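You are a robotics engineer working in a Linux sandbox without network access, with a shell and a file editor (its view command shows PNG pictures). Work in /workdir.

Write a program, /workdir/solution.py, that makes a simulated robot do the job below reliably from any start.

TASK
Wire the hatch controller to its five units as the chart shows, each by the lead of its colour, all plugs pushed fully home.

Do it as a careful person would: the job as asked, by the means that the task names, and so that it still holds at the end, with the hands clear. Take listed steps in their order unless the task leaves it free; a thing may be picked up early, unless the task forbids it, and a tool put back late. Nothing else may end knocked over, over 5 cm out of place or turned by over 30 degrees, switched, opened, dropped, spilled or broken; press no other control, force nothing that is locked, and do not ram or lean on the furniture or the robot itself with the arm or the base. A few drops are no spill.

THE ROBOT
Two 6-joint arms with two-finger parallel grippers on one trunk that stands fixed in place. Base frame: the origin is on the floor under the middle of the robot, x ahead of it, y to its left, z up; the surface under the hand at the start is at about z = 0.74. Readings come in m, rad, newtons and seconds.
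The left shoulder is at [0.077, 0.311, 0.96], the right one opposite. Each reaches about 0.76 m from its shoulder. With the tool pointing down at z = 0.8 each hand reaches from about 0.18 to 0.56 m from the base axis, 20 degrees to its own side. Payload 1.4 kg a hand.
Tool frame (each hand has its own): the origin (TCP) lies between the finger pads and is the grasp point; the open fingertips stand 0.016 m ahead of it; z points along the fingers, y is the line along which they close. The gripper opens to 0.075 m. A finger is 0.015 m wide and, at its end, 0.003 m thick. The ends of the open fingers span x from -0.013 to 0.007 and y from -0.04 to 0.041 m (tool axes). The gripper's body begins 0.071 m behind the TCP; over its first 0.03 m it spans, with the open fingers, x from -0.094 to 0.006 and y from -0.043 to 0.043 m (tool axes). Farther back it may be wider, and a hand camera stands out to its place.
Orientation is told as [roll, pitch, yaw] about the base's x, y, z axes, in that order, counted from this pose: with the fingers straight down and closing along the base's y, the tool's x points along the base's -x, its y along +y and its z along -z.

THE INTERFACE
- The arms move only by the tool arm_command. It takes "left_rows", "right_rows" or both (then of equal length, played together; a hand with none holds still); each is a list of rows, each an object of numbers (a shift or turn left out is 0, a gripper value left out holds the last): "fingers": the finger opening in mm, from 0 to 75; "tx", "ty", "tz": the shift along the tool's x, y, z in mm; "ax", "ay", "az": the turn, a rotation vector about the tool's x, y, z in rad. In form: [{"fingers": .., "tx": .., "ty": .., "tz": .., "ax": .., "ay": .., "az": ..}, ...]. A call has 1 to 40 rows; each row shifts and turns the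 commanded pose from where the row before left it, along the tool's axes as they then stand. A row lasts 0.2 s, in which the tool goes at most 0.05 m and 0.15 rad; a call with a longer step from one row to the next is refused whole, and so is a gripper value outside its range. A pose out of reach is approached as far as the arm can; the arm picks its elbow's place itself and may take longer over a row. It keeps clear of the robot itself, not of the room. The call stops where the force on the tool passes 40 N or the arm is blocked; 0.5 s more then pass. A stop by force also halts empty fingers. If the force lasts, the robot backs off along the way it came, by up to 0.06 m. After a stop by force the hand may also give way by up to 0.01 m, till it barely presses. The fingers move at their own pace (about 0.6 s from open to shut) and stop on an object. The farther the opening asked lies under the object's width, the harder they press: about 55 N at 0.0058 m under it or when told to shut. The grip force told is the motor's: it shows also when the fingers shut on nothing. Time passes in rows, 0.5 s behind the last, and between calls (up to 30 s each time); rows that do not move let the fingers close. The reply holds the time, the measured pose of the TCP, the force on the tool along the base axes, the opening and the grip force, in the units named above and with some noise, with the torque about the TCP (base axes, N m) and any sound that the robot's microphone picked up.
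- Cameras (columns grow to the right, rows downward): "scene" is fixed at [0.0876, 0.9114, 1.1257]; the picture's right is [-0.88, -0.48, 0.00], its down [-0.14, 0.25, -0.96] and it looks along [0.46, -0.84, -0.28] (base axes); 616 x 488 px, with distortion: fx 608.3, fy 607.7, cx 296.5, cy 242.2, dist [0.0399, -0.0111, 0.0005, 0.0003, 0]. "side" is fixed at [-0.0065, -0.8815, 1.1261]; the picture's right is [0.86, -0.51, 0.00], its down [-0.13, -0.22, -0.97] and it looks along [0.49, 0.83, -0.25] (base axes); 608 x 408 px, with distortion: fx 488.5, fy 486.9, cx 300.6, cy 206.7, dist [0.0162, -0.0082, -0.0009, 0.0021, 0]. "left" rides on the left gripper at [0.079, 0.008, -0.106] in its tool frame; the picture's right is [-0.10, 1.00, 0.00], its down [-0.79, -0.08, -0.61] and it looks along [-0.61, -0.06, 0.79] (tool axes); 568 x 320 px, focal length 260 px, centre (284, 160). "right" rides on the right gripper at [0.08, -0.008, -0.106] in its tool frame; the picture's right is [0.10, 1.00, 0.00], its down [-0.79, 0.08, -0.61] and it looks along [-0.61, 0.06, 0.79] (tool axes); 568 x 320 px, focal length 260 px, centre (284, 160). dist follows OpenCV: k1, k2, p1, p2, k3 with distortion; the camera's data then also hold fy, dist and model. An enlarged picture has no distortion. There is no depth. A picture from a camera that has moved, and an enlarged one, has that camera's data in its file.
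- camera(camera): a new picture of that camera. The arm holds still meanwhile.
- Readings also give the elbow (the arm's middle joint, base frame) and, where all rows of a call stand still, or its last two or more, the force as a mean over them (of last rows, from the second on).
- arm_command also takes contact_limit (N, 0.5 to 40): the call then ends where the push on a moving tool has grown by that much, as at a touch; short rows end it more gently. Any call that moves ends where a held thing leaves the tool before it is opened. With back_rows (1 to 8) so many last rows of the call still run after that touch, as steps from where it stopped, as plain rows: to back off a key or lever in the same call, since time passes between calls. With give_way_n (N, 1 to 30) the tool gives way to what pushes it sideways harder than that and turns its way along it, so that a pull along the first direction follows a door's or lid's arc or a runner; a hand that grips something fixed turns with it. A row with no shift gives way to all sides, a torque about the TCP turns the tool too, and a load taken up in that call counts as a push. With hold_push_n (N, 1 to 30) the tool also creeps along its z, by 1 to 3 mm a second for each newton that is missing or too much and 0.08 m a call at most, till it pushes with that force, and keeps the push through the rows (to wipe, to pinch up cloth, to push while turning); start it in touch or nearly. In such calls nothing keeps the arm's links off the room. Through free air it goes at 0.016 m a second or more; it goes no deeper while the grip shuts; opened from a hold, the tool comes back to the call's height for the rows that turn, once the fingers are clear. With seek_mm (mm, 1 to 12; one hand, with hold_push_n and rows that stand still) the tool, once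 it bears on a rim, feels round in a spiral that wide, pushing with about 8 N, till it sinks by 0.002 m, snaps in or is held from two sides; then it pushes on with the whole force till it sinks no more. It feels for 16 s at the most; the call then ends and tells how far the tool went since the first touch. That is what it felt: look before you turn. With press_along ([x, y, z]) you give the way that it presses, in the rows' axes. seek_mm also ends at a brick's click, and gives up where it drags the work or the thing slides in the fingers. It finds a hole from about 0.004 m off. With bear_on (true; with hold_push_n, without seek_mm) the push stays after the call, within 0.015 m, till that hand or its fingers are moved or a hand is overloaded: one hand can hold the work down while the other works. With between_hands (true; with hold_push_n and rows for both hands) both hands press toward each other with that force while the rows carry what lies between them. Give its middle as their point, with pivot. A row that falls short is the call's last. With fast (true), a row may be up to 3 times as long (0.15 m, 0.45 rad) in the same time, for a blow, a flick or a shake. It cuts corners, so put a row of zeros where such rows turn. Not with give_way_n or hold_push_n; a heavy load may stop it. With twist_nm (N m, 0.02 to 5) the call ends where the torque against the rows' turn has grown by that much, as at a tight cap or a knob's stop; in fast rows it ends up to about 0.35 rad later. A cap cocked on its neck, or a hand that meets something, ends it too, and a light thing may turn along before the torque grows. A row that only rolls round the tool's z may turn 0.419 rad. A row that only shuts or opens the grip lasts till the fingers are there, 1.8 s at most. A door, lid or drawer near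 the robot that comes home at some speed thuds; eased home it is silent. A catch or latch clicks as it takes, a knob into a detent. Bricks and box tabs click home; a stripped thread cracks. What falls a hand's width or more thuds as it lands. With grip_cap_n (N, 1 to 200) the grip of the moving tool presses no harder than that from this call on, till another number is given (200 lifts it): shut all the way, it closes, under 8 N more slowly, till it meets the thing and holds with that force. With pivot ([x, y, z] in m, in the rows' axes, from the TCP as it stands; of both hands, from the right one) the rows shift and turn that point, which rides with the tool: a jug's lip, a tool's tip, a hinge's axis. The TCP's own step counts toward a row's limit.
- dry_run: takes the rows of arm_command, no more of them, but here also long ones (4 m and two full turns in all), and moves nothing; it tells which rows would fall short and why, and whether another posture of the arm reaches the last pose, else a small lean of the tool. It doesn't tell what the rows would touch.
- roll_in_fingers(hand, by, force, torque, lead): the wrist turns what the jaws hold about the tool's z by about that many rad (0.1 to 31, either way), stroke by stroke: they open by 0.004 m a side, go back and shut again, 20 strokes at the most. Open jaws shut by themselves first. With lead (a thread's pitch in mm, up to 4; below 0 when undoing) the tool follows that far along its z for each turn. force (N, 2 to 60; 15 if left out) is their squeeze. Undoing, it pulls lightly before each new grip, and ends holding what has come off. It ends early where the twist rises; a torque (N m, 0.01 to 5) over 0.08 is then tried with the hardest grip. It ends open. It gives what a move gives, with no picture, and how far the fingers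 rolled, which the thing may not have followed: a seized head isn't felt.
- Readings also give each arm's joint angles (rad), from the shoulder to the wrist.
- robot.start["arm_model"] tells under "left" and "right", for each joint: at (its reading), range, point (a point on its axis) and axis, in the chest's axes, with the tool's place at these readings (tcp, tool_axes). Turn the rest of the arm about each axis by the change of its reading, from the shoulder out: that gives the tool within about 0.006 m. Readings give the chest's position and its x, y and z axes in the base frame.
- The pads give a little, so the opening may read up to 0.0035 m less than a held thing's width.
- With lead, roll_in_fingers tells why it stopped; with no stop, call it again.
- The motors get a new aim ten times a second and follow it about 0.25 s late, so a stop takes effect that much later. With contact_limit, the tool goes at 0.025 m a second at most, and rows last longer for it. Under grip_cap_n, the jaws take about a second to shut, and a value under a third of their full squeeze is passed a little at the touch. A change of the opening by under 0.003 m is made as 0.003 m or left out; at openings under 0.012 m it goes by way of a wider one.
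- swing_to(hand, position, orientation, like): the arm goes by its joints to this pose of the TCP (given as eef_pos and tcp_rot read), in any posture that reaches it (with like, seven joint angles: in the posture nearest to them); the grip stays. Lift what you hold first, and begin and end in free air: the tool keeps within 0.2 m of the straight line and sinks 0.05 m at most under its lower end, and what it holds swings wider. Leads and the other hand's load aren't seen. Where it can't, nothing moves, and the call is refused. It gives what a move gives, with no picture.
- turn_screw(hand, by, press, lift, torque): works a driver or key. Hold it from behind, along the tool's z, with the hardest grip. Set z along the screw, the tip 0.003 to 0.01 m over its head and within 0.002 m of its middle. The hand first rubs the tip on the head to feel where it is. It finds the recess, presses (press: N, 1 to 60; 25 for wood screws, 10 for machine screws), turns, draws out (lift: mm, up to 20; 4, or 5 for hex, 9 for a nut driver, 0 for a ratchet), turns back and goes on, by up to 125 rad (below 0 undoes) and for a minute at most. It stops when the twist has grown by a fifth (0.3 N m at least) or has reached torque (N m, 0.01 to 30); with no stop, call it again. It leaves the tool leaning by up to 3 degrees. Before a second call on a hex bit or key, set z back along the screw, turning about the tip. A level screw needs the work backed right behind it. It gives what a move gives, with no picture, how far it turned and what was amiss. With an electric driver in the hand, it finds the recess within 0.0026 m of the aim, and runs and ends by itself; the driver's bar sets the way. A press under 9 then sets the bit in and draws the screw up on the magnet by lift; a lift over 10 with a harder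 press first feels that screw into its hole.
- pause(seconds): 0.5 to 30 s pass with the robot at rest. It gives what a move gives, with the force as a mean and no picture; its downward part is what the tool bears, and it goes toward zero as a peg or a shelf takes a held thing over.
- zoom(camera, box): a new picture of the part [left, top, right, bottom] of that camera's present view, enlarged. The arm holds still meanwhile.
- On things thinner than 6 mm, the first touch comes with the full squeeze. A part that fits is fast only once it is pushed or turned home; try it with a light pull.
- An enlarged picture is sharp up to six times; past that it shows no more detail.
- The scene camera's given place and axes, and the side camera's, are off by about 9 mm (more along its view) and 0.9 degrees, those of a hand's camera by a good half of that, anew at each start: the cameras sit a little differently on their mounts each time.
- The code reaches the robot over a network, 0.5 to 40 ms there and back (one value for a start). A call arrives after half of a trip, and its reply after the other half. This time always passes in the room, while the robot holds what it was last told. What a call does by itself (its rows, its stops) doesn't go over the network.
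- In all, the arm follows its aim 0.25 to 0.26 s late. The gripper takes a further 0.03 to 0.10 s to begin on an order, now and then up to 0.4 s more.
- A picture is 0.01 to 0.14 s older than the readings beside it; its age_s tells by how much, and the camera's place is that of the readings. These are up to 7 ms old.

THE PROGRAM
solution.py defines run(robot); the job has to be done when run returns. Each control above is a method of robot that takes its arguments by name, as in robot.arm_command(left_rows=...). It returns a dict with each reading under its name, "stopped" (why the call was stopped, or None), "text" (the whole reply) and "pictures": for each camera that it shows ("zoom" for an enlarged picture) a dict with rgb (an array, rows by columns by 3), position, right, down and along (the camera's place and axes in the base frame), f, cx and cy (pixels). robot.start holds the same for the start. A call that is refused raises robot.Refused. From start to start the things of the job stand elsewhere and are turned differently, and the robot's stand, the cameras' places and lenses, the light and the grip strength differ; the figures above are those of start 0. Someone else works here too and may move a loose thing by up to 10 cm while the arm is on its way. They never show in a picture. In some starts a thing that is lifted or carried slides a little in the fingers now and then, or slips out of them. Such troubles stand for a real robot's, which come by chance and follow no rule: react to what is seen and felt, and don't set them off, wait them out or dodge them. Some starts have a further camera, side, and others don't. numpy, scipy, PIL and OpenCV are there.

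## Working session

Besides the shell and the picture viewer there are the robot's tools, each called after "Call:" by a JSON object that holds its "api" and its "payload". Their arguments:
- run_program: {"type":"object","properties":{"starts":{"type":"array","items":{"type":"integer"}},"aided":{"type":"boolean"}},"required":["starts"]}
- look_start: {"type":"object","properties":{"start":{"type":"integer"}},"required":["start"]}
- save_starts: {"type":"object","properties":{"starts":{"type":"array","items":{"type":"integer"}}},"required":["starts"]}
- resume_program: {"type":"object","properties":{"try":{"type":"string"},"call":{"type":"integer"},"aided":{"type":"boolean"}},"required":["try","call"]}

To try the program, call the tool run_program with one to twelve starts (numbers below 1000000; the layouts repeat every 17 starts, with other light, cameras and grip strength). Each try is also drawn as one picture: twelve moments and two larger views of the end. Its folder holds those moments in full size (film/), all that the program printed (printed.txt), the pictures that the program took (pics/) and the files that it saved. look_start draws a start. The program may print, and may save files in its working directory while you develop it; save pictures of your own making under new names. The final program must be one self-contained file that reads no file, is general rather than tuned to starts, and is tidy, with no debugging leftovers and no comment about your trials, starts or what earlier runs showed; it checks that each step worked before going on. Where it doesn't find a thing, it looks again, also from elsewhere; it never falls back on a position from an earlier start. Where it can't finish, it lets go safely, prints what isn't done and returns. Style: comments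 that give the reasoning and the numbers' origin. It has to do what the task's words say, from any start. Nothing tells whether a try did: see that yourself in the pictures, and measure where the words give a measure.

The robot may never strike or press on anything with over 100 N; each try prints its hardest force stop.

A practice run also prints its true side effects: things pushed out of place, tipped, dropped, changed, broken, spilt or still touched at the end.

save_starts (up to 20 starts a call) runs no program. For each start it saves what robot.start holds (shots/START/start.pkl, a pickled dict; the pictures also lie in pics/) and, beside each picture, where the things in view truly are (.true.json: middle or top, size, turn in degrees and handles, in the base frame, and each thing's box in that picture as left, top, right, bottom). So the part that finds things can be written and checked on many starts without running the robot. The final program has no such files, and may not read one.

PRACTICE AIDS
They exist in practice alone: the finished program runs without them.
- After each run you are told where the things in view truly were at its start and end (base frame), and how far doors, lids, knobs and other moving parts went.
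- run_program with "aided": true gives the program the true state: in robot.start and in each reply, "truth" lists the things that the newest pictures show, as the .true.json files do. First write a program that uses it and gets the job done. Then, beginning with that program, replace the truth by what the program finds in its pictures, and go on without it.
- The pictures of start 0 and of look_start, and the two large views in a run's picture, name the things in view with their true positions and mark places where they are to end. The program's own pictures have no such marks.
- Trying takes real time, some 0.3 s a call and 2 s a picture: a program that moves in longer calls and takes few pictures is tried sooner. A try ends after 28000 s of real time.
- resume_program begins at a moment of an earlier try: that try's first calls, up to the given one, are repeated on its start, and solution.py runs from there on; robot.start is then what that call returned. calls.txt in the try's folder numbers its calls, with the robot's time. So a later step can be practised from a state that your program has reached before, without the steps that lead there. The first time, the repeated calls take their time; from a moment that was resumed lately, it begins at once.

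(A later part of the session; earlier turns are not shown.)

```bash
cd /workdir && cp -r parts dev/parts_024 && cat dev/mkresume.py dev/main_r.py && cat parts/45_table.py
```

```text
"""mk((run,start,call[,last socket]),...): solution.py that resumes from the checkpoint at or before call"""
from an import *
import base64,zlib,subprocess
def mk(*cases,extra=''):
    D={}
    for n,st,call,*last in cases:
        r=R(n,st); S=pickle.load(open(r.dir+'/states.pkl','rb')); k=max(c for c in S if c<=call)
        start={a:b for a,b in r.start.items() if a not in('truth','text')}; start['pictures']={c:dict(p,rgb=np.zeros_like(p['rgb'])) for c,p in r.start['pictures'].items() if c in SIDES}
        o=r.log[r.prev(k)][2]
        D[tuple(o['left_eef_pos'])+tuple(o['right_eef_pos'])+(o['time_s']*1e-3,)]=(start,S[k],last[0] if last else None); print(r.dir.split('/')[-1],'call',k)
    open('/workdir/dev/main_r.py','w').write('''
import base64 as _b, zlib as _z
_D=_pickle.loads(_z.decompress(_b.b64decode(%r)))
def main(L):
    global checkpoint
    now=L.start if 'left_eef_pos' in L.start else L.pause(seconds=0.5)
    key=np.r_[now['left_eef_pos'],now['right_eef_pos'],now['time_s']*1e-3]
    start,s,last=_D[min(_D,key=lambda k:norm(np.array(k)-key))]; s=_pickle.loads(s); L.start=start
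    job=Job(L); c=job.cal; c.values=s['values']; c.fingertips=s['fingertips']
    for side,q,op,marks,play in s['looks']:
        K=Look(side,q,op); K.marks=marks; K.play=play; c.looks.append(K)
    job.table.chart=s['chart']; job.table.home=s['home']; job.arms[0].adrift.update(s['adrift'])
    for a,d in zip(job.arms,s['arms']): a.__dict__.update(d)
    if job.table.home: job.checked=set(PLUGS.values())
    job.survey=lambda:None; _c=checkpoint
    def checkpoint(job,name):
        if last in job.table.home: raise Abort('finished '+last)
        _c(job,name)
    %s
    attempt(job.wire); print('Done' if not job.left_to_do() else 'Not done',job.left_to_do())
'''%(base64.b64encode(zlib.compress(pickle.dumps(D))),extra))
    subprocess.run(['/workdir/dev/build.sh','dev/main_r.py'])

import base64 as _b, zlib as _z
_D=_pickle.loads(_z.decompress(_b.b64decode(b'eJzs3XlATdv/8PGKMsssIjMhswbECnGQscxTkihSScjMNdM1FZmnzPNMph3KPJYMDTQnhcwzT4TWvff7vb/u79rP8/zxfv1xb845+3zW+py9zxr22vtMybnkva7WNxP9jI014kpyjj1HUgppROSH4odGPjqgEel5dO5r3TyiEZd6bJl5pupUjRJl4Ot1YujkjKe0nCPn7RyhEdG1xtRbEJLTyy/jTXxyjfRy9/BwGuTX0UfPy2W4k/1IP43Wdz75XZ0Ge9k7OQ2293Af6dfPLyPkjeCVm+Lt3ma8y/QO2o0XB2S8b62YAoYjRjt9f7WXo4e9p7tX5qt9duauVzVlrEYZMLBD6LNtHzXi+x9OPoW+vXqMp8tIL/vB7p6OTplbxGSG1ij3ln+1QqPEN/jGySffty2Guw93cvv+9n7jYjW7i43XKNO///Gj5E4+Rb69eIinS0blPO3HuAzycvbTiAMmm8Z5u1b8HnyIp8NIj+/BNSIwM6BP4W/PDXV3cfMq7+A2xNUps+ZKXH9TMeHxIo04+OnF4VbrL/8MphHvIiveSBzQQiNevzqzoK/x64xHbM5tebp6f8ZWX6v7IdnJJ29mLl0Huo/JLPxRm35XHJ8114hb2wedeWt+SCNeLPziX9mrq5NPAU+XIc5/SnyYRdmJSpspGuX0+bGbD+XT14inv3d60GRQ758v/0PmPX4kfOasmjr52x7TiAmZn4WTT+HMl/859crFHxn/nomMmD9Snz9zEzn3G/+c+x9/OPkUzXz1f0t+4R9P/6fsF8l88i/pFzG9y2RUoJpGXM7Y/95cuyenX69ydJ3S6zTiVeoMo6Nd0jTi7fePSMSU/7q/ZqQ03/eUZuU/qE2JdL3fAzXKjXOiWBHdExn5z/h4nT33OvkUdHR2GulVPiP3Ll4u7m6Zry9tFpdapmUtKe6TwEobVo1ZkfHZZr7ewTuzsN9env79VT9f/nPf/Pp01pv8+XV/fPovr3Ny8snt4eLoNcozI9bXA1j3W8W+/Zn7Z4F9SriNGu4xtra9o7unU+3ho1y9XBw8PR3G+vnkt/d0cnR3G+nlOcrRy8/Xz0f32yv9fHK5Dcp8ia+fjdYMv5baA/1m+dn6Gdto2+SY4edc10d3kNdYD6evm+gMtvCbMzvz2Rw+2pZ+HTt2bPclw7f/2Gh5+Q2c09Kg10yL2yHDr4j0Em06fzQ4qyTeqBj5btIz4Zfx9I9SO9dxrv81mnNDOZZlxtZ7qiRMW3P1mDI8+cO2Z6FPxf0Rc+cnPHfP3DrnIPcxbn+z8Xkb8znNB6QIaxf39BkXD4qzg7YP6Gob/z20g6u725C/2fpNgsP62w3jxQI7r8r+X/aKT7NeRt6ZmqJ821p7sJ/GyqN55s6q4+id8a8RQZnfljqOYzP+Nej7d6euw5BvX6ZixdpToy8cbOSTw3PIwL9G7WCl3cFCxybHLD/nRj46o+rJiZ3wnxLbQss2txYAAAAAAAAAAAAAAAAAAAAAAAAAAAAAAAAAAAAAAAAAAAAAAAAAAA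AAAAAAAAAAAAAAAAAAAAAAAAAAAAAAAAAAAAAAAAAAAAAAAAAAAAAAAAAAAAAAAAAAAAAAAAAAAAAAAAAAAAAAAAAAAAAAAAAAAAAAAAAAAAAAAAAAAAAAAAAAAAAAAAAAAAAAAAAAAAAAAAAAAAAAAAAAAAAAAAAAAAAAAAAAAAAAAAAAAAAAAAAAAAAAAAAAAAAAAAAAAAAAAAAAAAAAAAAAAAAAAAAAAAAAAAAAAAAAAAAAAAAAAAAAAAAAAAAAAAAAAAAAAAAAAAAAAAAAAAAAAAAAAAAAAAAAAAAAAAAAAAAAAAAAAAAAAAAAAAAAAAAAAAAAAAAAAAAAAAAAAAAAAAAAAAAAAAAAAAAAAAAAAAAAAAAAAAAAAAAAAAAAAAAAAAAAAAAAAAAAAAAAAAAAAAAAAAAAAAAAAAAAAAAAAAAAAAAAAAAAAAAAAAAAAAAAAAAAAAAAAAAAAAAAAAAAAAAAAAAAAAAAAAAAAAAAAAAAAAAAAAAAAAAAAAAAAAAAAAAAAAAAAAAAAAAAAAAAAAAAAAAAAAAAAAAAAAAAAAAAAAAAAAAAAAAAAAAAAAAAAAAAAAAAAAAAAAAAAAAAAAAAAAAAAAAAAAAAAAAAAAAAAAAAAAAAAAAAAAAAAAAAAAAAAAAAAAAAAAAAAAAAAAAAAAAAAAAAAAAAAAAAAAAAAAAAAAAAAAAAAAAAAAAAAAAAAAAAAAAAAAAAAAAAAAAAAAAAAAAAAAAAAAAAAAAAAAAAAAAAAAAAAAAAAAAAAAAAAAAAAAAAAAAAAAAAAAAAAAAAAAAAAAAAAAAAAAAAAAAAAAAAAAAAAAAAAAAAAAAAAAAAAAAAAAAAAAAAAAAAAAAAAAAAAAAAAAAAAAAAAAAAAAAAAAAAAAAAAAAAAAAAAAAAAAAAAAAAAAAAAAAAAAAAAAAAAAAAAAAAAAAAAAAAAAAAAAAAAAAAAAAAAAAAAAAAAAAAAAAAAAAAAAAAAAAAAAAAAAAAAAD+31rioJ35h5+X38BRPjldnQZ7+U30M/bJ7eE+0sXLxd3Nz7mOc30brRl+zg1n+dn6Gdto2+TI+IflnJYGfReceWXc97yInPvJ6U1CtCh579obu/hn4ut7+eh6ugxx9vqbrevW2Fb0hvVRYZ/rWqkuEU/FlX42F3I1nZe5dc5B7mP+LvSK3IZr+ldPEdPqtN+ct/Uh5cV8O6/K/vHfQzu4ursN+Zut07ecszGfEy9sjxrNSO2yVfF7rWe/rH2K8nVr5+4aK4/myzOs8NFx9PbTWI0I+pahjH+NzfjXoMx8ZQQZ4mQ/0k8jtvze6UGTQb2de/8lXgcr7Q4WOjY5Zvk5O8xpoWWb+//NZwwAAAAAAAAAAAAAAAAAAAAAAAAAAAAAAAAAAAAAAAAAAAAAAAAAAAAAAAAAAAAAAAAAAAAAAAAAAAAAAAAAAAAAAAAAAAAAAAAAAAAAAAAAAAAAAAAAAAAAAAAAAAAAAAAAAAAAAAAAAAAAAAAAAAAAAAAAAAAAAAAAAAAAAAAAAAAAAAAAAAAAAAAAAAAAAAAAAAAAAAAAAAAAAAAAAAAAAAAAAAAAAAAAAAAAAAAAAAAAAAAAAAAAAAAAAAAAAAAAAAAAAAAAAAAAAAAAAAAAAAAAAAAAAAAAAAAAAAAAAAAAAAAAAAAAAAAAAAAAAAAAAAAAAAAAAAAAAAAAAAAAAAAAAAAAAAAAAAAAAAAAAAAAAAAAAAAAAAAAAAAAAAAAAAAAAAAAAAAAAAAAAAAAAAAAAAAAAAAAAAAAAAAAAAAAAAAAAAAAAAAAAAAAAAAAAAAAAAAAAAAAAAAAAAAAAAAAAAAAAAAAAAAAAAAAAAAAAAAAAAAAAAAAAAAAAAAAAAAAAAAAAAAAAAAAAAAAAAAAAAAAAAAAAAAAAAAAAAAAAAAAAAAAAAAAAAAAAAAAAAAAAAAAAAAAAAAAAAAAAAAAAAAAAAAAAAAAAAAAAAAAAAAAAAAAAAAAAAAAAAAAAAAAAAAAAAAAAAAAAAAAAAAAAAAAAAAAAAAAAAAAAAAAAAAAAAAAAAAAAAAAAAAAAAAAAAAAAAAAAAAAAAAAAAAAAAAAAAAAAAAAAAAAAAAAAAAAAAAAAAAAAAAAAAAAAAAAAAAAAAAAAAAAAAAAAAAAAAAAAAAAAAAAAAAAAAAAAAAAAAAAAAAAAAAAAAAAAAAAAAAAAAAAAAAAAAAAAAAAAAAAAAAAAAAAAAAAAAAAAAAAAAAAAAAAAAAAAAAAAAAAAAAAAAAAAAAAAAAAAAAAAAAAAAAAAAAAAAAAAAAAAAAAAAAAAAAAAAAAAAAAAAAAAAAAAAAAAAAAAAAAAAAAAAAAAAAAAAAAAAAAAAAAAAAAAAAAAAAAAAAAAAAAAAAAAAAAAAAAAA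AAAAAAAAAAAAAAAICflhzUy/zDz8tv4KhRPnkcPIfbD3cf5OTqN9HP2Hlwxn98dBy8/Pr5GWuUOPvHmx2MG2nEwejbMe11F2t+vItGvLuvdfNIyV4a8fpl/3wdC0dlPNKxc0hqPcuMrWzSl/feM9bJR9fTwW2I09e3+vpuQTm31yyZ80tLjVXuaiE7NYZtnL7FeOurPWh6wZIaK62x4QkB06p9e/RnnB9/fHtUrH8QaLHSVivjHdytF1WfvfCP7yC+//Hn10ZMaTt4vP23R4O+B8mKllFKD3cXN68fpRS7j3ZJnWF0VCPCGnyjUTam37W+UXRb5tse2Fajbrf6DhlPJ1TZnVTv3Z9K+D88ffTrG9WoqxG3Au7kbeqxUSNu3F7vkPBmcObTYXPz6NzXCtWI6D49mu0wG6cRoVuert5fq2Dm0+EZf3XPWUoj7gdNK+Lm/7tGXM6M8n1r32j/1zWHZWzt7Lm3fPAqjThv23XA9kFnMyqZ08HbZeSPOv4luxolXSqlEptRIqdP8zTi0fcP+Q+V+OvWf3j6f9j6f3j656Pi5+t+0z2hHeBWJ3Prnr5eJ4ZOeq9RfFqabBrn7aoRT7/UbvNwi1FGHfVGuroMcvpWyzmZnHxyeDl6fNuXxY1zolgR3RMZ2ZneQbvx4gCN2G4Wl1qmZS0nnzxe7u6u9g7eTj8z9CMfGmXQuFjN7mLjf0bOLMaPR39E14jv5cmsxI9S/nhUo/ws5SjnGl+Ps4XfXhczoKT/lcYZR9Pl3cW+vqN8fOWwHKCzNmOnfpVaVZnlkpbxiFZ/+7rJXzK2qpzPO0frKCfnxf9/H1nOK/98TCn/5Zi6MWH6oahzGiV0cYCuXVWDPx9Tf/90UOMPkxZ+8dcoNy5X77/GME/GRz3VXcs50ifz6du19wXXv9RTo5y+9PWoWaYRN3W+7WOZT9/tE1Q6Yz/QKKd+HPcXvh1bnb9vXWGp7UlLs4ytb3ZsctV0q0YE565XNcU7PKN6G//r4ST+cDg96Layaa4LNhqRmrTilonl2n92OP391v/T0z8ezXrdlFoxBQxHjM58eubXyhVuqBHDcq/QGVWltbSjOu+SjiPnPZnfMBZlJyptpmRk41oue/fQ8hqxYu2p0RcONnJy3vfjyPlxRCgTM146+fJijfgeJDPiz0d/HGFiWESXUhlv9z8WaNSoUS3amGlrTcm5pISW9reNvzZWeqMdXEdlHLk+JdxGDfcYW9ve0d3TqfbwUa5eLg6eng5j/Xzy23s6Obq7jfTyHOXo5efr56P77ZV+PrncBmW+xNfPRmuGX0vtgX6z/Gz9jG20bcrM8HPW9dEd5DXWw+nrJjqDLfzmzM58NoePtqVfx44d233J8O0/NloZjemcljGb3E3qnqmwQkke6vU5fnhf0atR8dNl+3golZvXXLbRdqFYs+bWSp8Ab3E0x6MXq/wDlDcxW110io4S9dZNDa90cKRyv+2g1ftmjBFar4f7Fpw9SuwwXjzwvMMYcWxJrpE13ngrq+Oba5yPLBQOY8utnXx/sLKu2sUTbvOLi/4fXgfcdNqhzPQ7X7WXwXTFf3Z+vVnnNokXI7RWrijpqcwu1rCXx5Q+YsyStStfXJwgTJ57HrAtNEk503Bat/IvpyuTN4yc79p7tvi87UTjpQ1iRLvrSmDA1XniwxfzIPPTD0X1AqdafBm/UnztM/jkHeyS0ap7erl4jPzaZfDJ6eo02MvPOadzrq9JdM7zI4U5bXLM9HMuPKflgGNt8+vUnDVaeBoWiKm1cJ2yKrj8Xk/nReJPj4s/P67bsLCZ5cnFf3n998d/vv5rsf5TfJ3M+FYlRlon6caeV07uvndmW7FtSg7/YznnlLkpBiaGR3btdUjZ/NGl86OaR5T8vxXTPeW7Uyl2Z6N1nf4hYtqDcRUNrA4o/+X9Z3x79/KJvvvzTvfrKf7b/79uPStjp/N0GeL8/3eeKvSavab5qmuK/YQ3I8yWnVGU9R0LF859XdxocmrMy3wnlKRNG4ZtSApSzCfaBHjPPa2YLzk6zUj7jBjUVH/7lWcn/4c8FSvtYSWW9BT/7f+ZeRrlo+vq7j7sW0ts7Gzw17fTy3y7usdiqn5yTU8Qq6+1SX2fL0hZ2vLqocbPta2sqr2bO63MfeFca8lwt3OfRLU54QvK5Yr69vYa4bfEoMbyuqcy9tuMHbd98w6dM458m4ymrOT3b6Mff/ynDypHZmSDH9+wmW1ZmPjx7/9cfZ3MrQo13b6xqeH5BPF+Y+6rjzvezkyWTkanxdHB1cEz4zvGuXDL3P1nl0g78cRM+M3M2HrW1283u1Yd7TrZfi9l0R+lLJr9Ut6sGPlu0tAr2Syla8siEbW63BU7rtX8bHguNLOUPb8WrXzy7cU9F2cVzblfu5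ffvvo0Vvl/FKt69ot1+tL6VodfXM1msdZHvg9eci9CGFQpdm9ShzCpWDOLVc0XtFYuliaoXvsrGa62S/laPh2NVaXsF+uz05sEh/XXRO9BTR50+t3/v+zSP4o1+2rCmdT3EWJFVOepuezvSMWaYFHrZsREuVg2+f+3qYodV2y3JvZSNlN1uOBM89zXw4V/DpfUeq3kT7B6lVme5jP+kCqrf5GqjQ9OFVzV4FI2U2W+c3vvp0lhwqf+lr5974ZLxarkbP44vpe0z+t26NT15y7/vz8wz2YzYQsLWD4YrpwVAwa9Nmm38rpUsleJLa1GaKSEHfhXu3ylrwfiieBsFqvJdON39/pdEJcOxjZv1O6GVKxrUY12drCTi/WvdvkBozsZlRgaks3PsfDcKq8GVL0ouvoUMzVoeksqVr1dNa61M5WL9b/f5a3nuSZ/2HY6m6kKqZF/XEu7U0K/4iPvOoeuSWUyOjYr+EaTP6Tq3+zyeukl2nT+GJTNVJ2q/7nY6IFHxYJqHis63JaPxI+VSpcYWFz+mvdw9/QqX+9f7PPf9i2vA9nMmL6jZ4sxB3cpsUN0dF/mvSQVrVS1fFZWObKKNjRPRlc7o1jFbPQ0Vkb/vDzjv353jfP7L32PH+XJ0aOwVczWHUq71efOJY05K5WnZ3L5zqbl/pKq+v+iRcwsWkA2UxW329B45thg5fOXPeV79j8vFa2VcUUb63jTrFSZ/JtUBWQzVQWjmuxwswhWYjZWfbI9IUgqz/4OBSJ9P5n+OVUN/sVe9Wd/X7SoGS/muE64oTSp+dFw69VgqWh2b/wXVgyRUtXpf5eqH7KXqrdbnz0x8b6hbHnap8OhqBNSecJ7N9mUFv2XVDX8nqqK36cprIoP/uYffIpK9lJlePxCpcITbisvWteaMK3HGalom7q4rDmyVUqV57/aq5TspcrN32zKMd/bytG7+RdWNjgqlWfA25ltSgX9JVWmP1L1Y68q84+/G7KZqrJuj8oeN49SHhxomaz/UZGKtuGxY+P436VULflX31XZTFX3oKd+M4ZGKUNmNFzw2eeAVJ4cF6wevg6QU2XX0rZVq47/IlV57wR4NM17Ppupete2S+ybwYlKDaXIdk+dg1LRuqftGbjXRkrV0YxU/avejGGd6Mp6U0OyWbIp/cxy3V2aoFQI9N5YovMhqWQNtO3n37L9U8n+VYcm2nfWjN5hwUr2Wuncg8avN8+ToHQ6mvJ57rLTUsmedajY/ajVn0r2v+/TvP+6k/leyGbCdtd+eMSudpLiuDDRPPDYfqlYvWNS8u6w/nPC/k23xrx0UJ/yzS9mM2FOd0LGnm2bpMSXe2ahpZGPR7tZJlU715L3f9tWza1b2f6Lb9XMsU9oNpNWeETAIc3aNOWV88jkvd3XSUXTVKqX8im/lLSCOv9y/39UtV7unWWyWzL7HReMDRNSlZktCi5vuWeDVLJ2DVddK1b0TyX7V/u/Ta+ZFrdDbmbz42xsGBu4qWWqUq5Mjumz1x+WO88uXg/X5fhTyf73+/+9a2/s4jeFZTNh5V73vdDZ9rGypvm5DVr2q6RiTZtUW08r158T9m/2f+9VGyoFfgzLZsLKz19ipGnzWJniYenXpr78/e9SboMm94uGP0o26m8mr7o5fgo5XU+Z1Nyw0KhkaxF4MKKWZnV7cbdxlzm7bvcRfQ0nGDdcV0EZ7XvQKMiy7rcYXn5/Ox9msmxem8E1nwgLm9BSU8rGiy2FBtYbtf+tWBhTcVzTXgmipn/siUmbvwhrw5TSUUraX+bDnBf96pmIrqZlTv6uSRddbXbt7NRN/mbtZFrNzC7Y/EeinDf86tmGoJrlfB/feiKc13ssHl9fHt8kaC4MKT0hK/TBXz2dMOqe08z6ximiz9X+u6P1T0mh9RyXFjBflxU65FdPGWyJbmjxYcUjMf7EGvPb+eRv5psPU007b8kKfftXTwtcvNAgZ68ej8QHI6sPiQcvSKEn5Qmu2HFIVujkXz3679yo62GHvcnicas2Na5bnpRCJ5mnDai1PCv02189ws+Tb+0h/dZJ4sSbgv0S+sljw0YLzXbM7foz9NC8GW30rx7EO5cfPcW4W4zQ7vPSNnad3Gd/8z4xKWhUVnTDfxQ9e93gKy9PXSjyIEa0XHoxpHIfua09tVwkPNqbFb3WP4ie3VF53SK77ctF3xFGB8sdSXop9yfPe8/7cGlAVvRm/yh69uoeduvN5OX774rcY5qnP+i+VIruVKvDAccVWdE7Zyv6n/199CGRdW70nHhNKCGVHK7byA3QodvdCzu0z4ru8I+iZ6/uJzf1yeu4+7qYea/hngm9ZkvRC+v49x49PSt6YLai/7MRzoRXutevOdxRYiuU0XfduVqKPmictcui5z8nioZeylb0fz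aKCaztc7F9yi2lyrvRMzf+oX/Z+cNa3UZvs6JHZiv6PxupJFWpXiLdK0wpUPfJgOhrgVL0/gGt65cJyYqelq3o/2xA0sXMt36h6/eUsSOr1Ol9aYUU3SQgn82rtKzon7IV/Z8NOjZuKRnWtVuEciHtVMkU7yNS9PixC3WKHs6Krq+Tnej/bFzRMOCy4m+crCTd2FfquWlPKfqJkgb2S09lRS+frej/bOywtmz9CW3eJyqHJk7pEN7CU4q+d8Gn5bfOZkWvl63o/2x8sHb7Cct9bxOUskp530AXeSDa56RthSF+WdFbZCv6PxsGRB5rX29+h4fKgGrG63S+tBdSH/LRRZ+BgVnR7bIV/Z919Wcsj96Q2uShsnLTg7L7rfdKdW+R2G+c+0yzbHT1C40O6jiwfgFlv9O0Yh+vdlXq6l43m76gubhzJHr49fcDRfsK0941cWij6CScyWtcvZbIRld/f6nq/Xybx4oGw19cPBR7SNEfWvTymZE5rSbXGXF8W+w60e33QR72V7SsfB6XmmSYI/GvXf12v/rkdp+YMQdjDlwT0z7nevsxRe7+jcpzv3Ps9Z+Jcu7/q89YF7mXo3rzhtOU/C7VIwsekUPbWZkHxhew/hna/VeflR5Qo/4Kh5drhNnqrcuVcDl0WFK16f2NsnqeU371mWevPr1aXwzYJEJH3llmX/6mFDp19YkhJjmzQv/yYZ1dgVI6KeO3KYlNbJtf2C/XerJP2xrGTVUc1pVvXatslan7lVbuTe6tqy7X2kZZUtC+jorDutpDql05f/2GEj7FJO7FdLnWixN6hH5aoOKw7pRNUR33L5eVx5PmjFu+Qg6971TBEUcmqTisW9muRsrLNxcVu/JVtlk2kRNe5nybkvkdVBzW1Vt3K6X2jjBljWWOCL25cq13nG74KWC9isM6g/7JZgsLhyvl2s6LKNNFrrXutgmPPi9Sd1hX0SmozdKVsYrrEz+rm93lig8p0KSyWQ4LVYd114Y/HXxidaxypuu4uGuP5dF05fYPai8ubaHqsE4v78U81oFJyhDzoMbnW8p1nzuzoslVawtVh3UTbUf4R55PUtJ2Lw7waSLXfXXYxdtJ/SxUHda9mh+1aGT5NCXfrNTi8yvKdXerNlO7yzwLVYd1ya5R175YpikuR2vajfaWz5U65uz3sutmi2x0dTp/MG515tLHU2Wsiuw6tWCAmH1mYPS0Fo1FlTWPmk6810Rol7y0w3hmZ8Vms7CZXqhWdmY1B658fGflkPPCUNN3v/PEUyIuuYPx7TRtq1l7fUt3ehMhnJ5MjO6/9o3wKFI8of7Vi4r6XZ34oA6RwQNjxB0T6y9Ca7OUqH49reeF7rFQr6sTO3zs9Zq1Lot7B6JGFX20SeoM+7vGa7rNN1evq1M5JHFBVcsb4kjhpx/zHVwrhU6vtCXG+JCKXZ3SrpW0bOfcEBvjo2duziUnvN2TTe17DFax5W3SfaZVSOHlIkXzZMXKi0elWteqWWGLkmCmXss7Z+PeoMO/bRAXnSrv2D9wlRS6xJfftEZvNVO1DQrrPyK1VZOLiuMEV6eHc4Ol6H2Nq5RwqW6maitQxd6u9OgPN5WazdZXC1t9XopudKVdtUFJpqq2Anda3+l6zyNU2XwyzaSi/zUpenGdfXWeFjVTtRVw77++fs/E24pvd99x9z0uSdHdtcpEftpuqmorkNa3V7WgsXeUc/sM7lzxvyFF3zE95P7AsKzoI/9J5rM52C8ftafhsKGRyqezV9yX612Voh9/tzW8zOis6NP/UfTs1b3ae2vTK2WilDoLzGc9u3RTir74QY0kgxVZ0Zf+kyMum3X/PTxydMTiB0ruwVZN45yvS9E/TJze9G7rrOhb/lH07NV9vFuJ8QdrxygbFr3fejIxVIr+KvXTl1xDsqKrMalb8WBr81wnExSPNrX3dvORowc+OxLtHfXzjKoqk7rz75nEV2mQoDz4/ea7e5Zy9JUVVl3XJGdFV2NS1+pVwOoWE+KVba2nDfCPkvf5QieP6lW/mRVdjUndVhWrRpazTFTK7lg39VyYXPfowEolvkjR1ZjUXbSlyVTxIkEpG1RyZc6N8j4/cNPVx8EHs3MmfaON6R5r407i2InQ5HV5u4jEkp3X7K7WVLwtfCtuVqM8SurW6NdxNZzEy1UGtyfFds7O9NqLinN3etw4oxQsZ1zef/VCpUIe0w8HFuW0Mggo0bHlvPXKjg4tjly5+VrolHO9etIl+P9Cn7ODp8m6SjXaK7HJDuPLPpsudYF+d1zTpkcFa/X6nGsquFSeuv+GcuNcYuR4/YXSZ3ShmmvhFkYq9jlPtX9vZz7yiqKpfebq/iuzpNBb7rbo3L+Gin3Oz6EWvWzKXlIGWFeK2VZKnvh9EDz0/WZtFafXEk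2vL+lWMUxx2tLEbO9WX6nWu1aYvelRRMXpNTdL18Z67zNC7zp3co3Wdnk3a6/3uExsVnf3l0+vHffSD4tKu6+Uf9zzfNVhAVKtm+YeNW7RPTP1OvmLd/v2G7E6SonpuHyWsed6KfRv5ivMFqrZyW95r1WRRuaRytTd3k415wRICbeO2mLrq2SF/uXTawYH11d2WhajHDS9vFrRk8eSR8YFPj51LSv0L59e0zkU5zk4PEZ5UGHwLAvvlVKtc125eejtenWHNlav9O6+tE5SwlsNbl+/9W6p4o+93I55Ls+Krsb02rq3mjFuy5OUjVOW75lcUJGiD/b65LPruLoDq5PKfV+LJSnKrk7TpnUL3idFb9M7zOHmODNVB1bKseqhOm9TlDJP6tW8cTRIir7JuLih60p1B1YdNBbBPc6nKbntV/u+7XRQit76xOvTa/qZqTqwutQrrN4Ls8fKY9epNWOjT0vR++gnpu+fYKbqwCrt8KmGwfefKiGR21/MCT4sRd+YtHBbcHMzVQdWtW72ml25drpysspw+5NaZ+UubiXxwsU+O2dRR+45nNwturkoEbd98PxRQozOO6/spI8thJ6rdvsNpdqIAVvyNNo0uZ8Y5L3w7rpyDX5OLZr897fUjypuYvolQVTy3O+ba2WQMs5Iq07bt9pWVqfW5rnZM1q8iO1hV+vIJxEaN3e+0ZHI/wtnUW3NNHp5RzwRtYpPScsxTr6Oba/uhCdbWpmq1827vf9SmeB6KSJf8byFh1aXrzYcUsQk8LqbqYrdvNLzH9zO9UgUczNfapRLDp1YpfwGc2dT9bp5Jk5X9hzSeyTWtgw/uqyLfFnx0RWdhh7oaqpeN69BUdv2B7o+FEm9+lQM6iDX+q571bFTR5mq181bEV/o1fI1yWKOU33v6LNyrX/TnXS3XNZg/9d383LGLjJxyZkgCvh0nuxTUD6zlmIwe83vy0zV6+Y9c/74bt3DBKFfsWLksTQ54WPX2fnaLTJVr5tX7oTp1Z4fE0Su6420G3eWr5mNObP+1svxpup188zX1f09qGS8iFg2zvhLIznheePOrE5Ya6peNy/EtUy5AsPixMwGl0Z1CZFr/bxgbb0KC01V7eYZvO9SqOeGKOHXUrk6vaB88e2SZ41cDp03VbWbt+CVTvLU/NFiXpmg/iU3XZWiv17nmG4VYapqN89rslWnvZ63xbv9YlngMrnun/Z8/HwhVt3580U7tDx9r9wWhzdrjLXXy61Y66Rxrzq+MlW1m7c4T8iS5blviKl9NuTIYSx/ufU4WXxR00/qzp+PeDyg2cn2N4TxqBkrOgbI9xKYZL531fXC6nbz8sU3ObM28Ix4ZOA2vudJue45Sx4paFJa3W7e4uOT1o7WPyu+9Cz9dnYP+Qu2bW5np+g6WdHVmD83cLh602t+gGjjNMPeq4f8beMb/Wj1Hous6GrMn3d/3Xr+2LwbhZjsXSslRq57g0136y7plBVdjflz/z4xIZdzhSqj8k26XLv8bSn6lGTTHS2WqLsoeulR9/xWJa4run7HfDYly3f2GNK6XdqdOeouita//DAhcP4VpVnnI2OOX7snRfef1LxkM2d1F0V3eLbjQMN5txTHXsN2evSQM5+3R3S7uHXqLoouOKf7o6n9wpVch0cGzJ0YIUUf/ymi/ctZ6i6KntZRK+7ElURleISz1YU+d+XFeEcc05ILZK2SUmNR9Cfl1ofovgnKuKIf5u8zkqNfCXTq2U4rK7oai6KnjOp9b6lHvFK2SNzYaRZR8goxe7et7e+quyh6wF2PUsuaJCvTbcsN7BAg113r4luTC4ZZdVdjUbTVuQ0Xt49PVvp2amB5Vidain7N3fdJns/ZGc5Pd3vZ8PcDA0SDD8cWB5UbLPofG7<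 truncated 100791 characters >70yVfiYIlZcanbay8UwOwRyE1eqa+NQHsygt+Dk7GVFrLh0N/1ZwGkHAqjkTZ9Sl0C3A8CGvmmd43frOHjvV0P0JK+2toLbn67tsW9GPcJtJhoaBmNxrKi4K7NiZMgqBKQTVHZlnkZvq0inu8xF3xHDiorl16YfHnSJAIdnMpR22KJpIxMosodDycWxoqKOcdREm28zNKiS3uPfiFalnhQQA8t1eJOd0/q6h11n7oYzn+MVgy87I9bD7jYYbOlSwLoNVNV8vO+q1Sj8vL3Equ88ynubiTUfCB/Am8DP5VSAfD7FCCxh1lq60IGmjXy4rLOoUok3gZ953tMChUMTkLsow2T52UPEesp26Zac4tX4IwK78R5lL124UX9lRaJeC+xz7ljxCAVgsGUzTXg9F6TpqJ46OaoNAYEdSG/TWo0/EqVbmHqqNQhm6y88fWvWC/JNB4Nkj38FInN3Y0S31ICUHs5cz6oVMJ/TlGfaTPhXf/TLnUJf9Xx1x8wwyH2jXMh9E82jFnTBX9G8H69TeKB76k2MyChQ+2DhXTyABi3livLT3qxKWJ2C4TPL0YbGPtAnrEsPhF4g1v2DP8fTkSthdQqMptU08vrtwF6rOWeoIwM9DHXo8NHbJokVlkuf1qpG88eAy/pXW+IG0a1Z0Se5J033JLDCcrmWaReTZSv8eGWfiDAZmj+voVCB/vY83hzzLTIqJX3WPdA05aPN0NxjxHrpHurY90KKWGF5d/8Tq71PxyFRdtTBhHfotV16sZNvBiXwsnNC+feYKWnHoDzb/UPigqeRZ1+Y3t1J2KK4CmC8OfyQNLxKCg7YTL9lptYAIq/GZTZGiwMiCy0H+uc80LeMB3jo6kBPY8owz2iu1RwIaj9+LCq40A9q9myWK1btATwOvIe98xdBYMAlmSTCB7Aj5nCeVcAKUKfztQxL7vmTnStkFukZZsUCjEqFbuu2vBoGBOvuSPZ7aLGOC/vD90TuUsIKjJSFXcG2IyOAjXDuU+dKDWL9JvkdsgYjvMC4O2JT67xEH2jyVi4ukUDL47RcrOfIkscLjCzWm9VgWBtgF0i91xaA1tYe/JJ/Pnvfd+s4VCI+0pKejOIV4AXl8hfxUbQglc2M7uyLILywTCBrf3H72g1o/Zm+vM0ELQVmWOpXG3hQEissU17d0MA71A7Lr94xXZpBi/P0RRW43QoWxwpNEveG5W8KTsCdC2sU7qijxXnSo8ZVImRWA00KTBSfi0NUgW9lsZW6+TEwQuzdWm96ENQyhRUxFtHAtSQfmd7Za8ARgVPPu0u2rgaaTmc8MjjA3gflmurkLsy+g4yRQe/qm5aBqzztg/DkGWCwVzZimH4WbAJTor6Tf4ekuT5511m1hhdASVJnVpzRDRmokaXcrcM4b9W3mR6kN4jMhXc4lSjjeFIR5+UUZCdPj/NWfVQbQ7SmYzlUiDl5JjEW3c4wc15h9eLFK2lenJWf4xovh8sDzh+rglFJs4mBmnWUFF5J8wlOxmGK4RoY4hfpFc6NSpoduUbvc2G+Ve/kwD9KqdIACRR0RETJKKkb/MVJum4bXkkzV0/JNaLzTVCgV68pngoVzvWELwy6IClecABy5uYzHFSXWiAXpepEnC4qKi7T9drwlRyvqDjXT4Lr6d1OSLcnQu3zD/fagyVCYk5gTnPI/rpeoNKvA27eMGsZcwoltM2qBqh5m/GKiinEjcRIPQjQVyBNdEclKhbdGFdl+A5zsj2PSSPaiqEe+DXNbMY3HRVMTlj79eyFqxEVT/jm6uk9PgKIHhUxlZjLwyrG8/OBvrvghHPj7tG5HcDhtpadjogcdA0XUvicb/SXM/pPExV7vu+T3jzcDbT9tfJ0GFBR8ZqRIVvcouLTpUMnpdO6QDTHhDEP2w/J9qTJsYuKe7mc6+JaOsBcSyWv4mZUVFyhGe+MiopxoNPUGvEXJ4Q+giURDxpmcnSW6p994jSKWdZLt2C4gTm7HtyYG1QYHkN94kjHwsQezLLeeyEN+/ne1wGaY9uf3FVA44Ecxk0f+THLesf4jc9SfygEmYuUkrYxPxxneOmTx2KW9RqaJjQc6SsA4237OJ2oUFnv1q1FWbyrkvU+cZk09nJUgjUMHqk0Q9SA3yuSQK7OBOqn2WncyeRB/YBQjlq5ElwP6q9cd9BfDTo5p3zcUTtfC98di3VgTCEAjxpTrvMBkyBtapxe6MYXUPX8+MZK+TkgT6w21RHw8Z/R6d83/M/I8D/9rKKvExpdS7QLFZB0reu5jJQpcNde6Wv20X5gVZhAtjPjMwjfKb3mQcMcWGxJEHCMrP+DcbifrTXsszX7b+5rOWduXmJPBVy59mJngP00OH/GpFRwywBYYpaTuhs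9/Vdf9w+7V9mJN/yf9lXTaiUvlG4MqEmavywYmgQiQnSUe/MGgQhHVGrP0jSQ0xn/klM/B64u5N0Wdv36R199Z7hsBt6f+m279MtlP2Vx1tvCeUaA/4HM6hXGR8h26RMZJBFc+n7k+stlP7TSwnTa98fAHkW9t6av0ZrqUTvLOCg4/qIyfr3sh+p2j5z8nREQNOKdqHAOLaj+ZUiGnynu+1P/eqWxg7TxRPMQeNwi7EEjvREx3aHdzXS9URHf/tT5ee3MtrB+MLabb92V7iTEdJkaA7yqhvF43dDSzOSBdSeQf7kUpcOPXnIx2Zlt6/FKDOv+1OntR9+1W7rBhbp9K/vo0Z3CeNxX4UvT4qvwCLQ1YcqZOfKw6ZTtO86D2nDsQIgepac29CM9kUJ1xg6qG27h67FWgTLT+9e1Ba8q18j/P/KEKS1etf1JKogRSnQVjfFBZsgKEB/YhZM8ST2kmH40Og/u57gMNZNRr71sLirwcj9G8uTx9YTllKlyOLjMrTQG0GDpwzxhVB4zeRKrYckobfcW7ii8SxHBiQaKJdtJnuhjJk/UGVkDR/bXwjdUiuIbqtCUhMyJTLwkmMmTr4LCpOrXG+Dzm8eDFH8ol0q6lzWtADN58qF/kcgxqwnuNps6pgHRLby5fc/Bs5jJkxKG3sNHs1oge9s+DZ21KHlyyf1C8UbMSQGzN5vu4vnQCenr9ruyRKCQWA9vSQdhJk8Kez8EZpZ0QGL7d2sl9qEj3x1xvelY82oIBBrXrKbuBDHY+sBiXpvxECyNjj5QvVMHBlWzKRPsrKGNZb7CaIMFrCZSv/wsSHs1IboeyyajEro++FbL1ehubSVUsQy92P1yGZztEShXYpsBOUuVfH2iM6AsI+DDU6O/iUDoGPSfW1jbDVQpu6NrSFACgS1BOCe+FS+B4GsYFy6c0QkyN3DFqlGhBEKfidYVkz68BILSUVXLyyLtID2j4HEOBUogiK80ZvRO4CUQTLsoL/vebwVEWa/vTU6ja2S2ModMFSnqi4NAOCeS+KL/cB2o75dKlmhF/ULezviToyx4CYSD+5627T1bC8wfv63f9INPPLu98YDWRrwEQu9+KvM3tq+AFk2nwehRlEBYf6qLQg4zgUCpL5k58iQHsOXMSVJxJSPWSbJ1dzKtikAIDZIUKXljCOju1l+oPywCimRoJ0oOaQJq/vvc1uetwaVjfJQRa83BCWb3M8ueqqvRR8ndTSIfM+sBzcaukWdK2sBI8rHka9uIZLK3JE9mkPSCNsmdg0nqs0A5/vWT7tejv6MTiAjU6JQwN8AiA9A9tV0g4cUwAB5vCkuK0Mrw3irBPBsUDmINnAZFepNuUIyDEer5j09fN6DqLG7nzRFr5LEGTu3FtrYt3EPgur0ml3/KS8T6LMNtIWN2GaywbP9hds84Xx9IKRQYC7mXiUzRZx1OKp70eGUAOw4F5uur9QCDyPSoTjU0lc0lGZVxqu8bSSyw7ET5VlyLtQsQ999k/9KIuiSrc6c3675ejXxxdz1Fp5vWSVjdyL7UsaIGPjtfWojjAoDC3OKwQdxRIGeVeP2SnxvYvoV5Y9gHw9UszwcN6W/vKnaCNIErr33nWkGgi9ctcx5iGVCVs6VfvAOIcD3JLh/9DMiOpzp+nJr8l+WJZZa2SKUL9bCMAnUa3h4SDlRoatgBTWwNZbHO0vs8xvJzdoPgWbS7L2kIKm9eZ+sxeP4S3lk6p5TDXC3dB0oFhygvVaAB9gDTbcLYxdVIJtxKzlGeGTSFdHW8BTdSVUDlyha5U1EyIHzbkcj+Km1A2705227IAXhyvK4KZl6UXsU8OXrUUUA1vBKUJ93u8DVqBu/aD0m9CyOS2SAj+4V7+xDwk493XF83A/gMmkm+Gi3Df+IAfz1f+ZO+jvjZsE1V9UIFvb47RJrVsOWT8mXh1GVwZK5iWvTFDJBaYxaxKDILNB9Z0QQX/x0MxW33Ad2DXilA6gq/mxTldQR2n/SXPDM0xchQjCzdkmryfgU5Nx5NI6xHM9bZRpYkyeFkKHxVnYYtD7+F/lfsrj3SR6Mxl6NLvE6YGYoh64atFBVv4T6+IQlLBTQSXc6qIMIt72AiSs0zNq2FqaNSmy9OowxF7SeH+/cwMxQbGg/FeGc2wBvr7rwJvIkyFAYLafoPMBdNsLGn8WUZaIKZaR0h5yhQecf5AP62sE14GYpgjwd+rMMtcP8DEaXRkyiAqr6k1bWkxMtQGPB43yKs74JhAja+DdTo8a3ucvT6XZhzxvVzp1Z1rumE16q3JmY9RRkKuVI6rWLMZQuMKMrkBQsJ8PGQXhE7EbrnpxqA5F8x54w7PuBAIOYhwEk6Oc/YFnTkLUY2n9uzqpxxplx0fmNTSkAohpWtWFACfn7YN5g5swu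GstZqHj1wAAgeLxKl1NSHvvoby2lsVf5j2ZnljA3jV1m6QYMp31a/BTQYvZz9zpgXMztzoDw2x6mlE4g+Clz7lhS1zkE2EfKpFy8782D0yxFmvXbg4GzHqTmHzpP8V8RaZzCzM1mbnEU9C1uBGMeltMZGlJ1JCfRw71rCy84U5Zk/3+BUB1YeJO6jz0d9YvitoMQ7mNkZK68Cp4iIWjD/5vag/WY0HvAKfyU5vQEvO5NsSPhMvvwKZMi+J/pCnP2DXzhBYMXMzniRnolrV84FMnP3kkjK0Bub87LlGQSwGnZGFSQWuipog+CtRzv12llA32w3XdAzWSD+JHHcstcAHBAgc39LZgIMCl5nxejKrmb7Fx7h3+6l2gpMVf1HJZQ7wR4TX7uMVyvg1IZXhxYShgFfrtuk/G1imYfyB4RHBf882kfYmV8eKr8KM6ShulEBhxJfFVvKP0RCZY2yncbPVb/Hq788hYpUwnHnwKFaOC1FLF8xGoK8o5mmuizh6L/u2//6FCpGHEQ5jup10Jtw4UQhQzry1JIM7bLaPt9N/3ItxSbXe3zp5G3wgKZnsjP9C8T0C9Yd5r67/ro29uu1FNtIo6VnbzRDx/x9jz1N4hHT7vRz/ilSf51w/3othVn8bWor0g+wgHHTxcF1xYhpC6lDbZan/jra//VairYiepPyjnaYYhHZr7wuCzE9sPP8vipeSXybwdMbR6vKVDrgy/lugihbFTrNFrlMLi1I4NsMNrgMc1w1+AT9d7IpXSlGr4LUmBhmFT6Tw7oZNLI650flPQyz3VbkepkKEeuhQWpSHPkqq4BfWZM0q1J5CUDd+cxfptwIcsdxV1SY6sC8PL7o7HAjGDtglF3j4ASOWrAsrpn+rv1dBfxOmZ4hmjndDeJSZRd3ChDJLHqREHlkDgI635Mh/Q+JZb6kFgsdG1/6G+A3bKNHjyNfFfTpJfc3m0azfkzuUDCmicAIvyoS1rH35+tg8tyGl+tH0furrjvm4gXIRfHB7+7sTYGEi/Vw2TzzHVlSGGKahzP0XtMYRviNV3h7rZ6rHcqk0BwgK0BvLN8jPLzLNYoRfr+63VrP4NAK5d25Hh1+lI6YfuIzaBI2jBF+FazLXrhUNsOOzVNzVgx3kfVIseJKdphUHB/8RrzXYmrj7oLOTMphlpVJyFO32WpyTjFI4YNfOsaMgOvnuqBB44T9WcEM9KlvhZLd6ZPEB7/HKdKJpzRHIeOgRoF9LprCb1lpiYWXVBUr/F7m2K39IWYMvte4/F5xDM3V0qR8OeVjuuoq4Fd9elMeqaw6kL4a1rd0+ijMTclnesWuA7cTV1dvprWEtxw2+T2ntgMVkl613izaq4HfMo0L2qli5SDhC1fIG4YGYJah8WUuh1TGhy74sfl8Kew6nCziSb0IHM+dLvkkX/gH/PoW5T+hjer6DX5/OQb2K6Xc2undCJRaU/fczYhGBwoIT1yfFcOHgVBPc41uex1I+6pN49KDHg2W94f63Dwr9mvRIMyQ7vd/Rftg+ZQtsjE8B9DY9BNfiENTV6x7vSKzV0MM3wL5pFFmal3QCK2p+SNtz6LFr1OpDXZGWeLVetYSF3MTk76HPp5CgmntqNJU58Rep5e1363joIOY5wZPXRbuglmzJ24sGKN3Ed/QrSk158SbSkmZ86mO8Js+qLjvcpVgczli/c7Zh878bN+t46CDnosf2V0rOgztOS7nTx9GT4XbrqaZGtLiPRXWC6fXq5KbgJFi/GGZP4j5jvGYZfSSr+a0byLlrmD6rD58CZ/a2a85DnewHM8WDd8J/ZgliKh8D8I80Rv1iXTm0OdB4wW325qroQXMtNaoymiVgn0hCrkWWU3g2B3uq8wEEhkXh/fCs2mFcHF7Ub910wJYpGb5nHcr728AxjmyT7d83ZuAm5LYo8NdoQgy2HcOU41WSeADxpwoVxUW+wYQP3hsWYoWze9W1KSlf5VNAl+YNNbbkKBxPBd8uEPsE5CRj5gu8eE27eoWxxerrBH1VslPS4MPZWJimPJzENNRAjYHfJ6J44PiavcXFrORHyCJu6wV+2M005PESDFf3fe4FAsU73dmOyRO2gxDI4Mbo8iLEevP+akG6M9JYIXiczw1E5c1euBROuK5sjeo+EBA/FH/1GO8UPxgF//HTvtBuFyfHKfgjbohaoOET89C8EJxzwzTVk3zMVirTy01Joq6oU86Fs1cHqtKZPNVVlPcWRvuTd8/SCFxEh70Yd7R5iIKb1LEXg1LloPKr7Mdp+6fhIHj76k0ExVXA4YXKd5m02aWgG8B2AZ2klrgeqtna3cbsUx+JLXYZEIGMFt/O1++eAEUHzmr6dyQ+QcY3qExO1Q/mYgFDHtIBFbutzUCWiYFQz+B98jadE1wsi0XlMQ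Hhkc8B19ylNeBMFZbh+TWNtT0KQ26fVcxble5hnwkBHKTQBZjG3X5IVQ59+H0sZHL7zHi8PTbl63bKl+Cgdptrm4nWhHTwiates+BBL7tqrOVtWLJhzTo3CUhNWFVj5iOPa2qHBAvgc8F5O42Far5mgePWcXwrJ9HhZJaFzec1SPDyBYyUhYcVfnSAtnInCk+7qpFTL9nDrE8LiaB1QUIsR0w6jFshYJVVdP+718j1rc/2eNM9xqvC+hkVdMfuUGALUz8jG7aaLwhERDCPpGL1wUkTQ295EsbgsPhVMmP09CQ494Wn4m0J3hdwGzM1U8bU8dh+rNt/Xv7sxHrSw5TcsYhq3EBOVe035/PEAOs/UGH7pceg1s8WzVDPMSgkpLJddb8A+AJl+g4bZU5dDzaoUqcS/mHC7AIID9pZep8JvR3c793nl3mH+bUNK+FBpBZOdhZhAaF7rWJ++3BY22kvn3ZPCf99rH0228mv30w//YnFRuvb1/BAWSmznYuoUahe785gQBSW9NTP5HBGYfsZ9UgMwf//NL+/NFMkrpR+kn0h7POADJHW9MLP2n0fzMSAaQuP+1onWztOQ65q5BG6szDEV95OOlTqtNp4wTTW3d5FGmegmV5+uFTgu7QYuv9u/Fz1/9o09Ta7idtsq0f9va81gczi6ait6tUQmKzLULdtstAuNnvYHbFDFCNNdNMrpsBa0SrL4UJTv3eJrHTT1qMeM0FWyZ6YabOMaEk/nfQPmmEhSNpGUzJq9rP5c+ALL6pV2UbZ4Fhu1oQd+3vqosASgdHC3tr+1Ohf+kvzv4mwGjY/t/N8z8tFbhN3nGJ1fq3L447lrJGfq/WDy/OpvWnTdbsjW0U26QNHMkpumnLWEDainuyyz1ZwG83Tb+UZwDWMp7jerpiDMwXhSgVDWT+0Xmb7p82GdovruE5fwJIeiVYeuqpwuCHEjKKhLNQnVm3UmReDxCZhanfIyJIM3Jm8budsf7HKrUZ/GmT7BNxOZbsfTAjNuqpRXcFFP50hmbQcRlUkwboBKrNgJQjbCsMvDNgv2MKj6X+70NsM/7TJjeHdm4JY/n3WpnYAijDJ/WjVsZm5luT31+YRQCFqbmzteWZbyv1LG8YxZ+jfvgbZPD+F5Hiw9o=')))
def main(L):
    global checkpoint
    now=L.start if 'left_eef_pos' in L.start else L.pause(seconds=0.5)
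    key=np.r_[now['left_eef_pos'],now['right_eef_pos'],now['time_s']*1e-3]
    start,s,last=_D[min(_D,key=lambda k:norm(np.array(k)-key))]; s=_pickle.loads(s); L.start=start
    job=Job(L); c=job.cal; c.values=s['values']; c.fingertips=s['fingertips']
    for side,q,op,marks,play in s['looks']:
        K=Look(side,q,op); K.marks=marks; K.play=play; c.looks.append(K)
    job.table.chart=s['chart']; job.table.home=s['home']; job.arms[0].adrift.update(s['adrift'])
    for a,d in zip(job.arms,s['arms']): a.__dict__.update(d)
    if job.table.home: job.checked=set(PLUGS.values())
    job.survey=lambda:None; _c=checkpoint
    def checkpoint(job,name):
        if last in job.table.home: raise Abort('finished '+last)
        _c(job,name)
    
    attempt(job.wire); print('Done' if not job.left_to_do() else 'Not done',job.left_to_do())


# ---------------------------------------------------------------- what is on the table

# The equipment as blocks, in mm: from and to what u, from and to how far behind the fronts, height.
BOXES = [(-334, -266, 0, 50, 74), (-330, -270, 8, 40, 88),     # lamp and its lens
         (-244, -200, 0, 44, 72),                              # sensor
         (-179, -121, 0, 58, 70), (-162, -138, 17, 41, 84),    # motor and its shaft
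         (-101, 101, 0, 70, 72),                               # controller
         (121, 239, 0, 50, 68), (121, 239, 30, 60, 138),       # screen and its display
         (261, 329, 0, 58, 68)]                                # reader
ROW_END = 334 * MM
TABLE_EDGE = 0.26   # before the fronts of the row, which is screwed to the table
# The chart (mm): a board that leans back by 30 degrees, on a base that is somewhat deeper.
CHART_WIDTH, CHART_HEIGHT, CHART_LEAN, CHART_BASE = 420, 265, 153, 193


class Table:
    """The obstacles, the plugs that are home, and the views taken since a lead was last moved."""

    def __init__(self, calibration):
        self.cal = calibration
        self.chart = 0, 100   # u of its middle, and how far its foot is behind the fronts (mm)
        self.home = set()
        self.views = []
        self.sightings = {}   # by colour, the pose of a plug that a hand has looked at closely but not moved
        self.phantoms = []    # spots at which a close look found no plug after all

    def across(self, points):
        """How far points lie before the fronts, and to the right of port 3."""
        local = carry(inverse(self.cal.panel), points)
        return -local[..., 0], -local[..., 1]

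    def spot(self, depth, right, height=0.0):
        depth, right = np.broadcast_arrays(depth, right)
        return carry(self.cal.panel, np.stack([-depth, -right, np.full(depth.shape, height - SOCKET_HEIGHT)], -1))

    def blocks(self):
        """Lowest and highest corners, in the panel's frame, of the equipment and of stairs round the chart."""
        middle, foot = self.chart   # it may be turned a little, which moves its corners by up to 20 mm
        stairs = [(middle - CHART_WIDTH / 2, middle + CHART_WIDTH / 2, foot - 20 + CHART_LEAN * i / 8,
                   foot + 20 + CHART_BASE, CHART_HEIGHT * (i + 1) / 8) for i in range(8)]
        return [np.array([(near, -right, 0), (far, -left, top)]) * MM - SOCKET_HEIGHT * UP
                for left, right, near, far, top in BOXES + stairs]

    def plugged(self):
        """Blocks round the plugs that are home and the stiff first piece of their cables."""
        return [on_front(SOCKETS[name][0], 0) + np.array([(-48, -9, -8), (0, 9, 8)]) * MM for name in self.home]

    def clearance(self, points):
        """How far each point is from the nearest obstacle."""
        local = carry(inverse(self.cal.panel), points)
        return np.min([box_distance(local - (low + high) / 2, (high - low) / 2, 0)
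                       for low, high in self.blocks() + self.plugged()], axis=0)

    def view(self, look, shot, blocks=None):
        """A view in which the gripper and the blocks are marked as hidden; by default all obstacles."""
        camera = self.cal.camera(look)
        hidden, panel = np.zeros(shot.grey.shape, np.uint8), inverse(camera) @ self.cal.panel
        for block in self.blocks() + self.plugged() if blocks is None else blocks:
            points = carry(panel, list(product(*np.linspace(*block, 5).T)))
            if (points[:, 2] > 0.02).any():
                fill_outline(hidden, shot.pixels(points[points[:, 2] > 0.02]))
        hidden = cv2.dilate(hidden, disc(shot.f * 0.008)) | gripper_mask(shot, self.cal.mount(look.side), look.opening)
        return View(shot, camera, hidden, self.cal.table)

    def find_chart(self, pictures):
        """The chart's sides are two steps in brightness its width apart, on which views from all sides agree."""
        views = [self.view(look, shot, self.blocks()[:len(BOXES)]) for look, shot in pictures]
        step, scores = 3, []
        u, share = np.meshgrid(np.arange(-390, 391, step), np.linspace(0.1, 0.9, 40))
        for foot in range(80, 151, 10):
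            points = self.spot(-(foot + CHART_LEAN * share) * MM, u * MM) + share[..., None] * CHART_HEIGHT * MM * UP
            rise = np.zeros(u.shape[1] - 2)
            for view in views:
                pixels = view.pixels(points)
                light, clear = np.log(sample(view.shot.grey, pixels) + 10), view.clear(pixels)
                steps = np.clip(light[:, 2:] - light[:, :-2], -0.4, 0.4)
                rise += np.sum(steps * (clear[:, 2:] & clear[:, :-2]), axis=0)
            rise, apart = np.convolve(rise, np.hanning(9), "same"), CHART_WIDTH // step
            both = rise[:-apart] - rise[apart:]
            scores.append((both.max(), u[0, 1 + both.argmax()] + CHART_WIDTH / 2, foot))
        self.chart = max(scores)[1:]
        trace("chart", self.chart, max(scores)[0])

    def under_chart(self, point):
        depth, right = np.array(self.across(point)) / MM
        return abs(right - self.chart[0]) < CHART_WIDTH / 2 and -depth > self.chart[1]


def cables(views, points, plug):
    """Which points have another lead than the plug's own in every view that shows them."""
    shown, empty = np.zeros((2, *points.shape[:-1]), bool)
    for view in views:
        pixels = view.pixels(points)
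        mask = np.max([view.lead(colour, least_white=1.3) for colour in PLUGS if colour != plug.colour], axis=0)
        mask = cv2.dilate(mask, disc(view.shot.f * 0.012))   # two views agree to about 0.3 degrees
        shown |= view.clear(pixels)
        empty |= view.clear(pixels) & (view.pick(mask, pixels) == 0)
    return shown & ~empty
```

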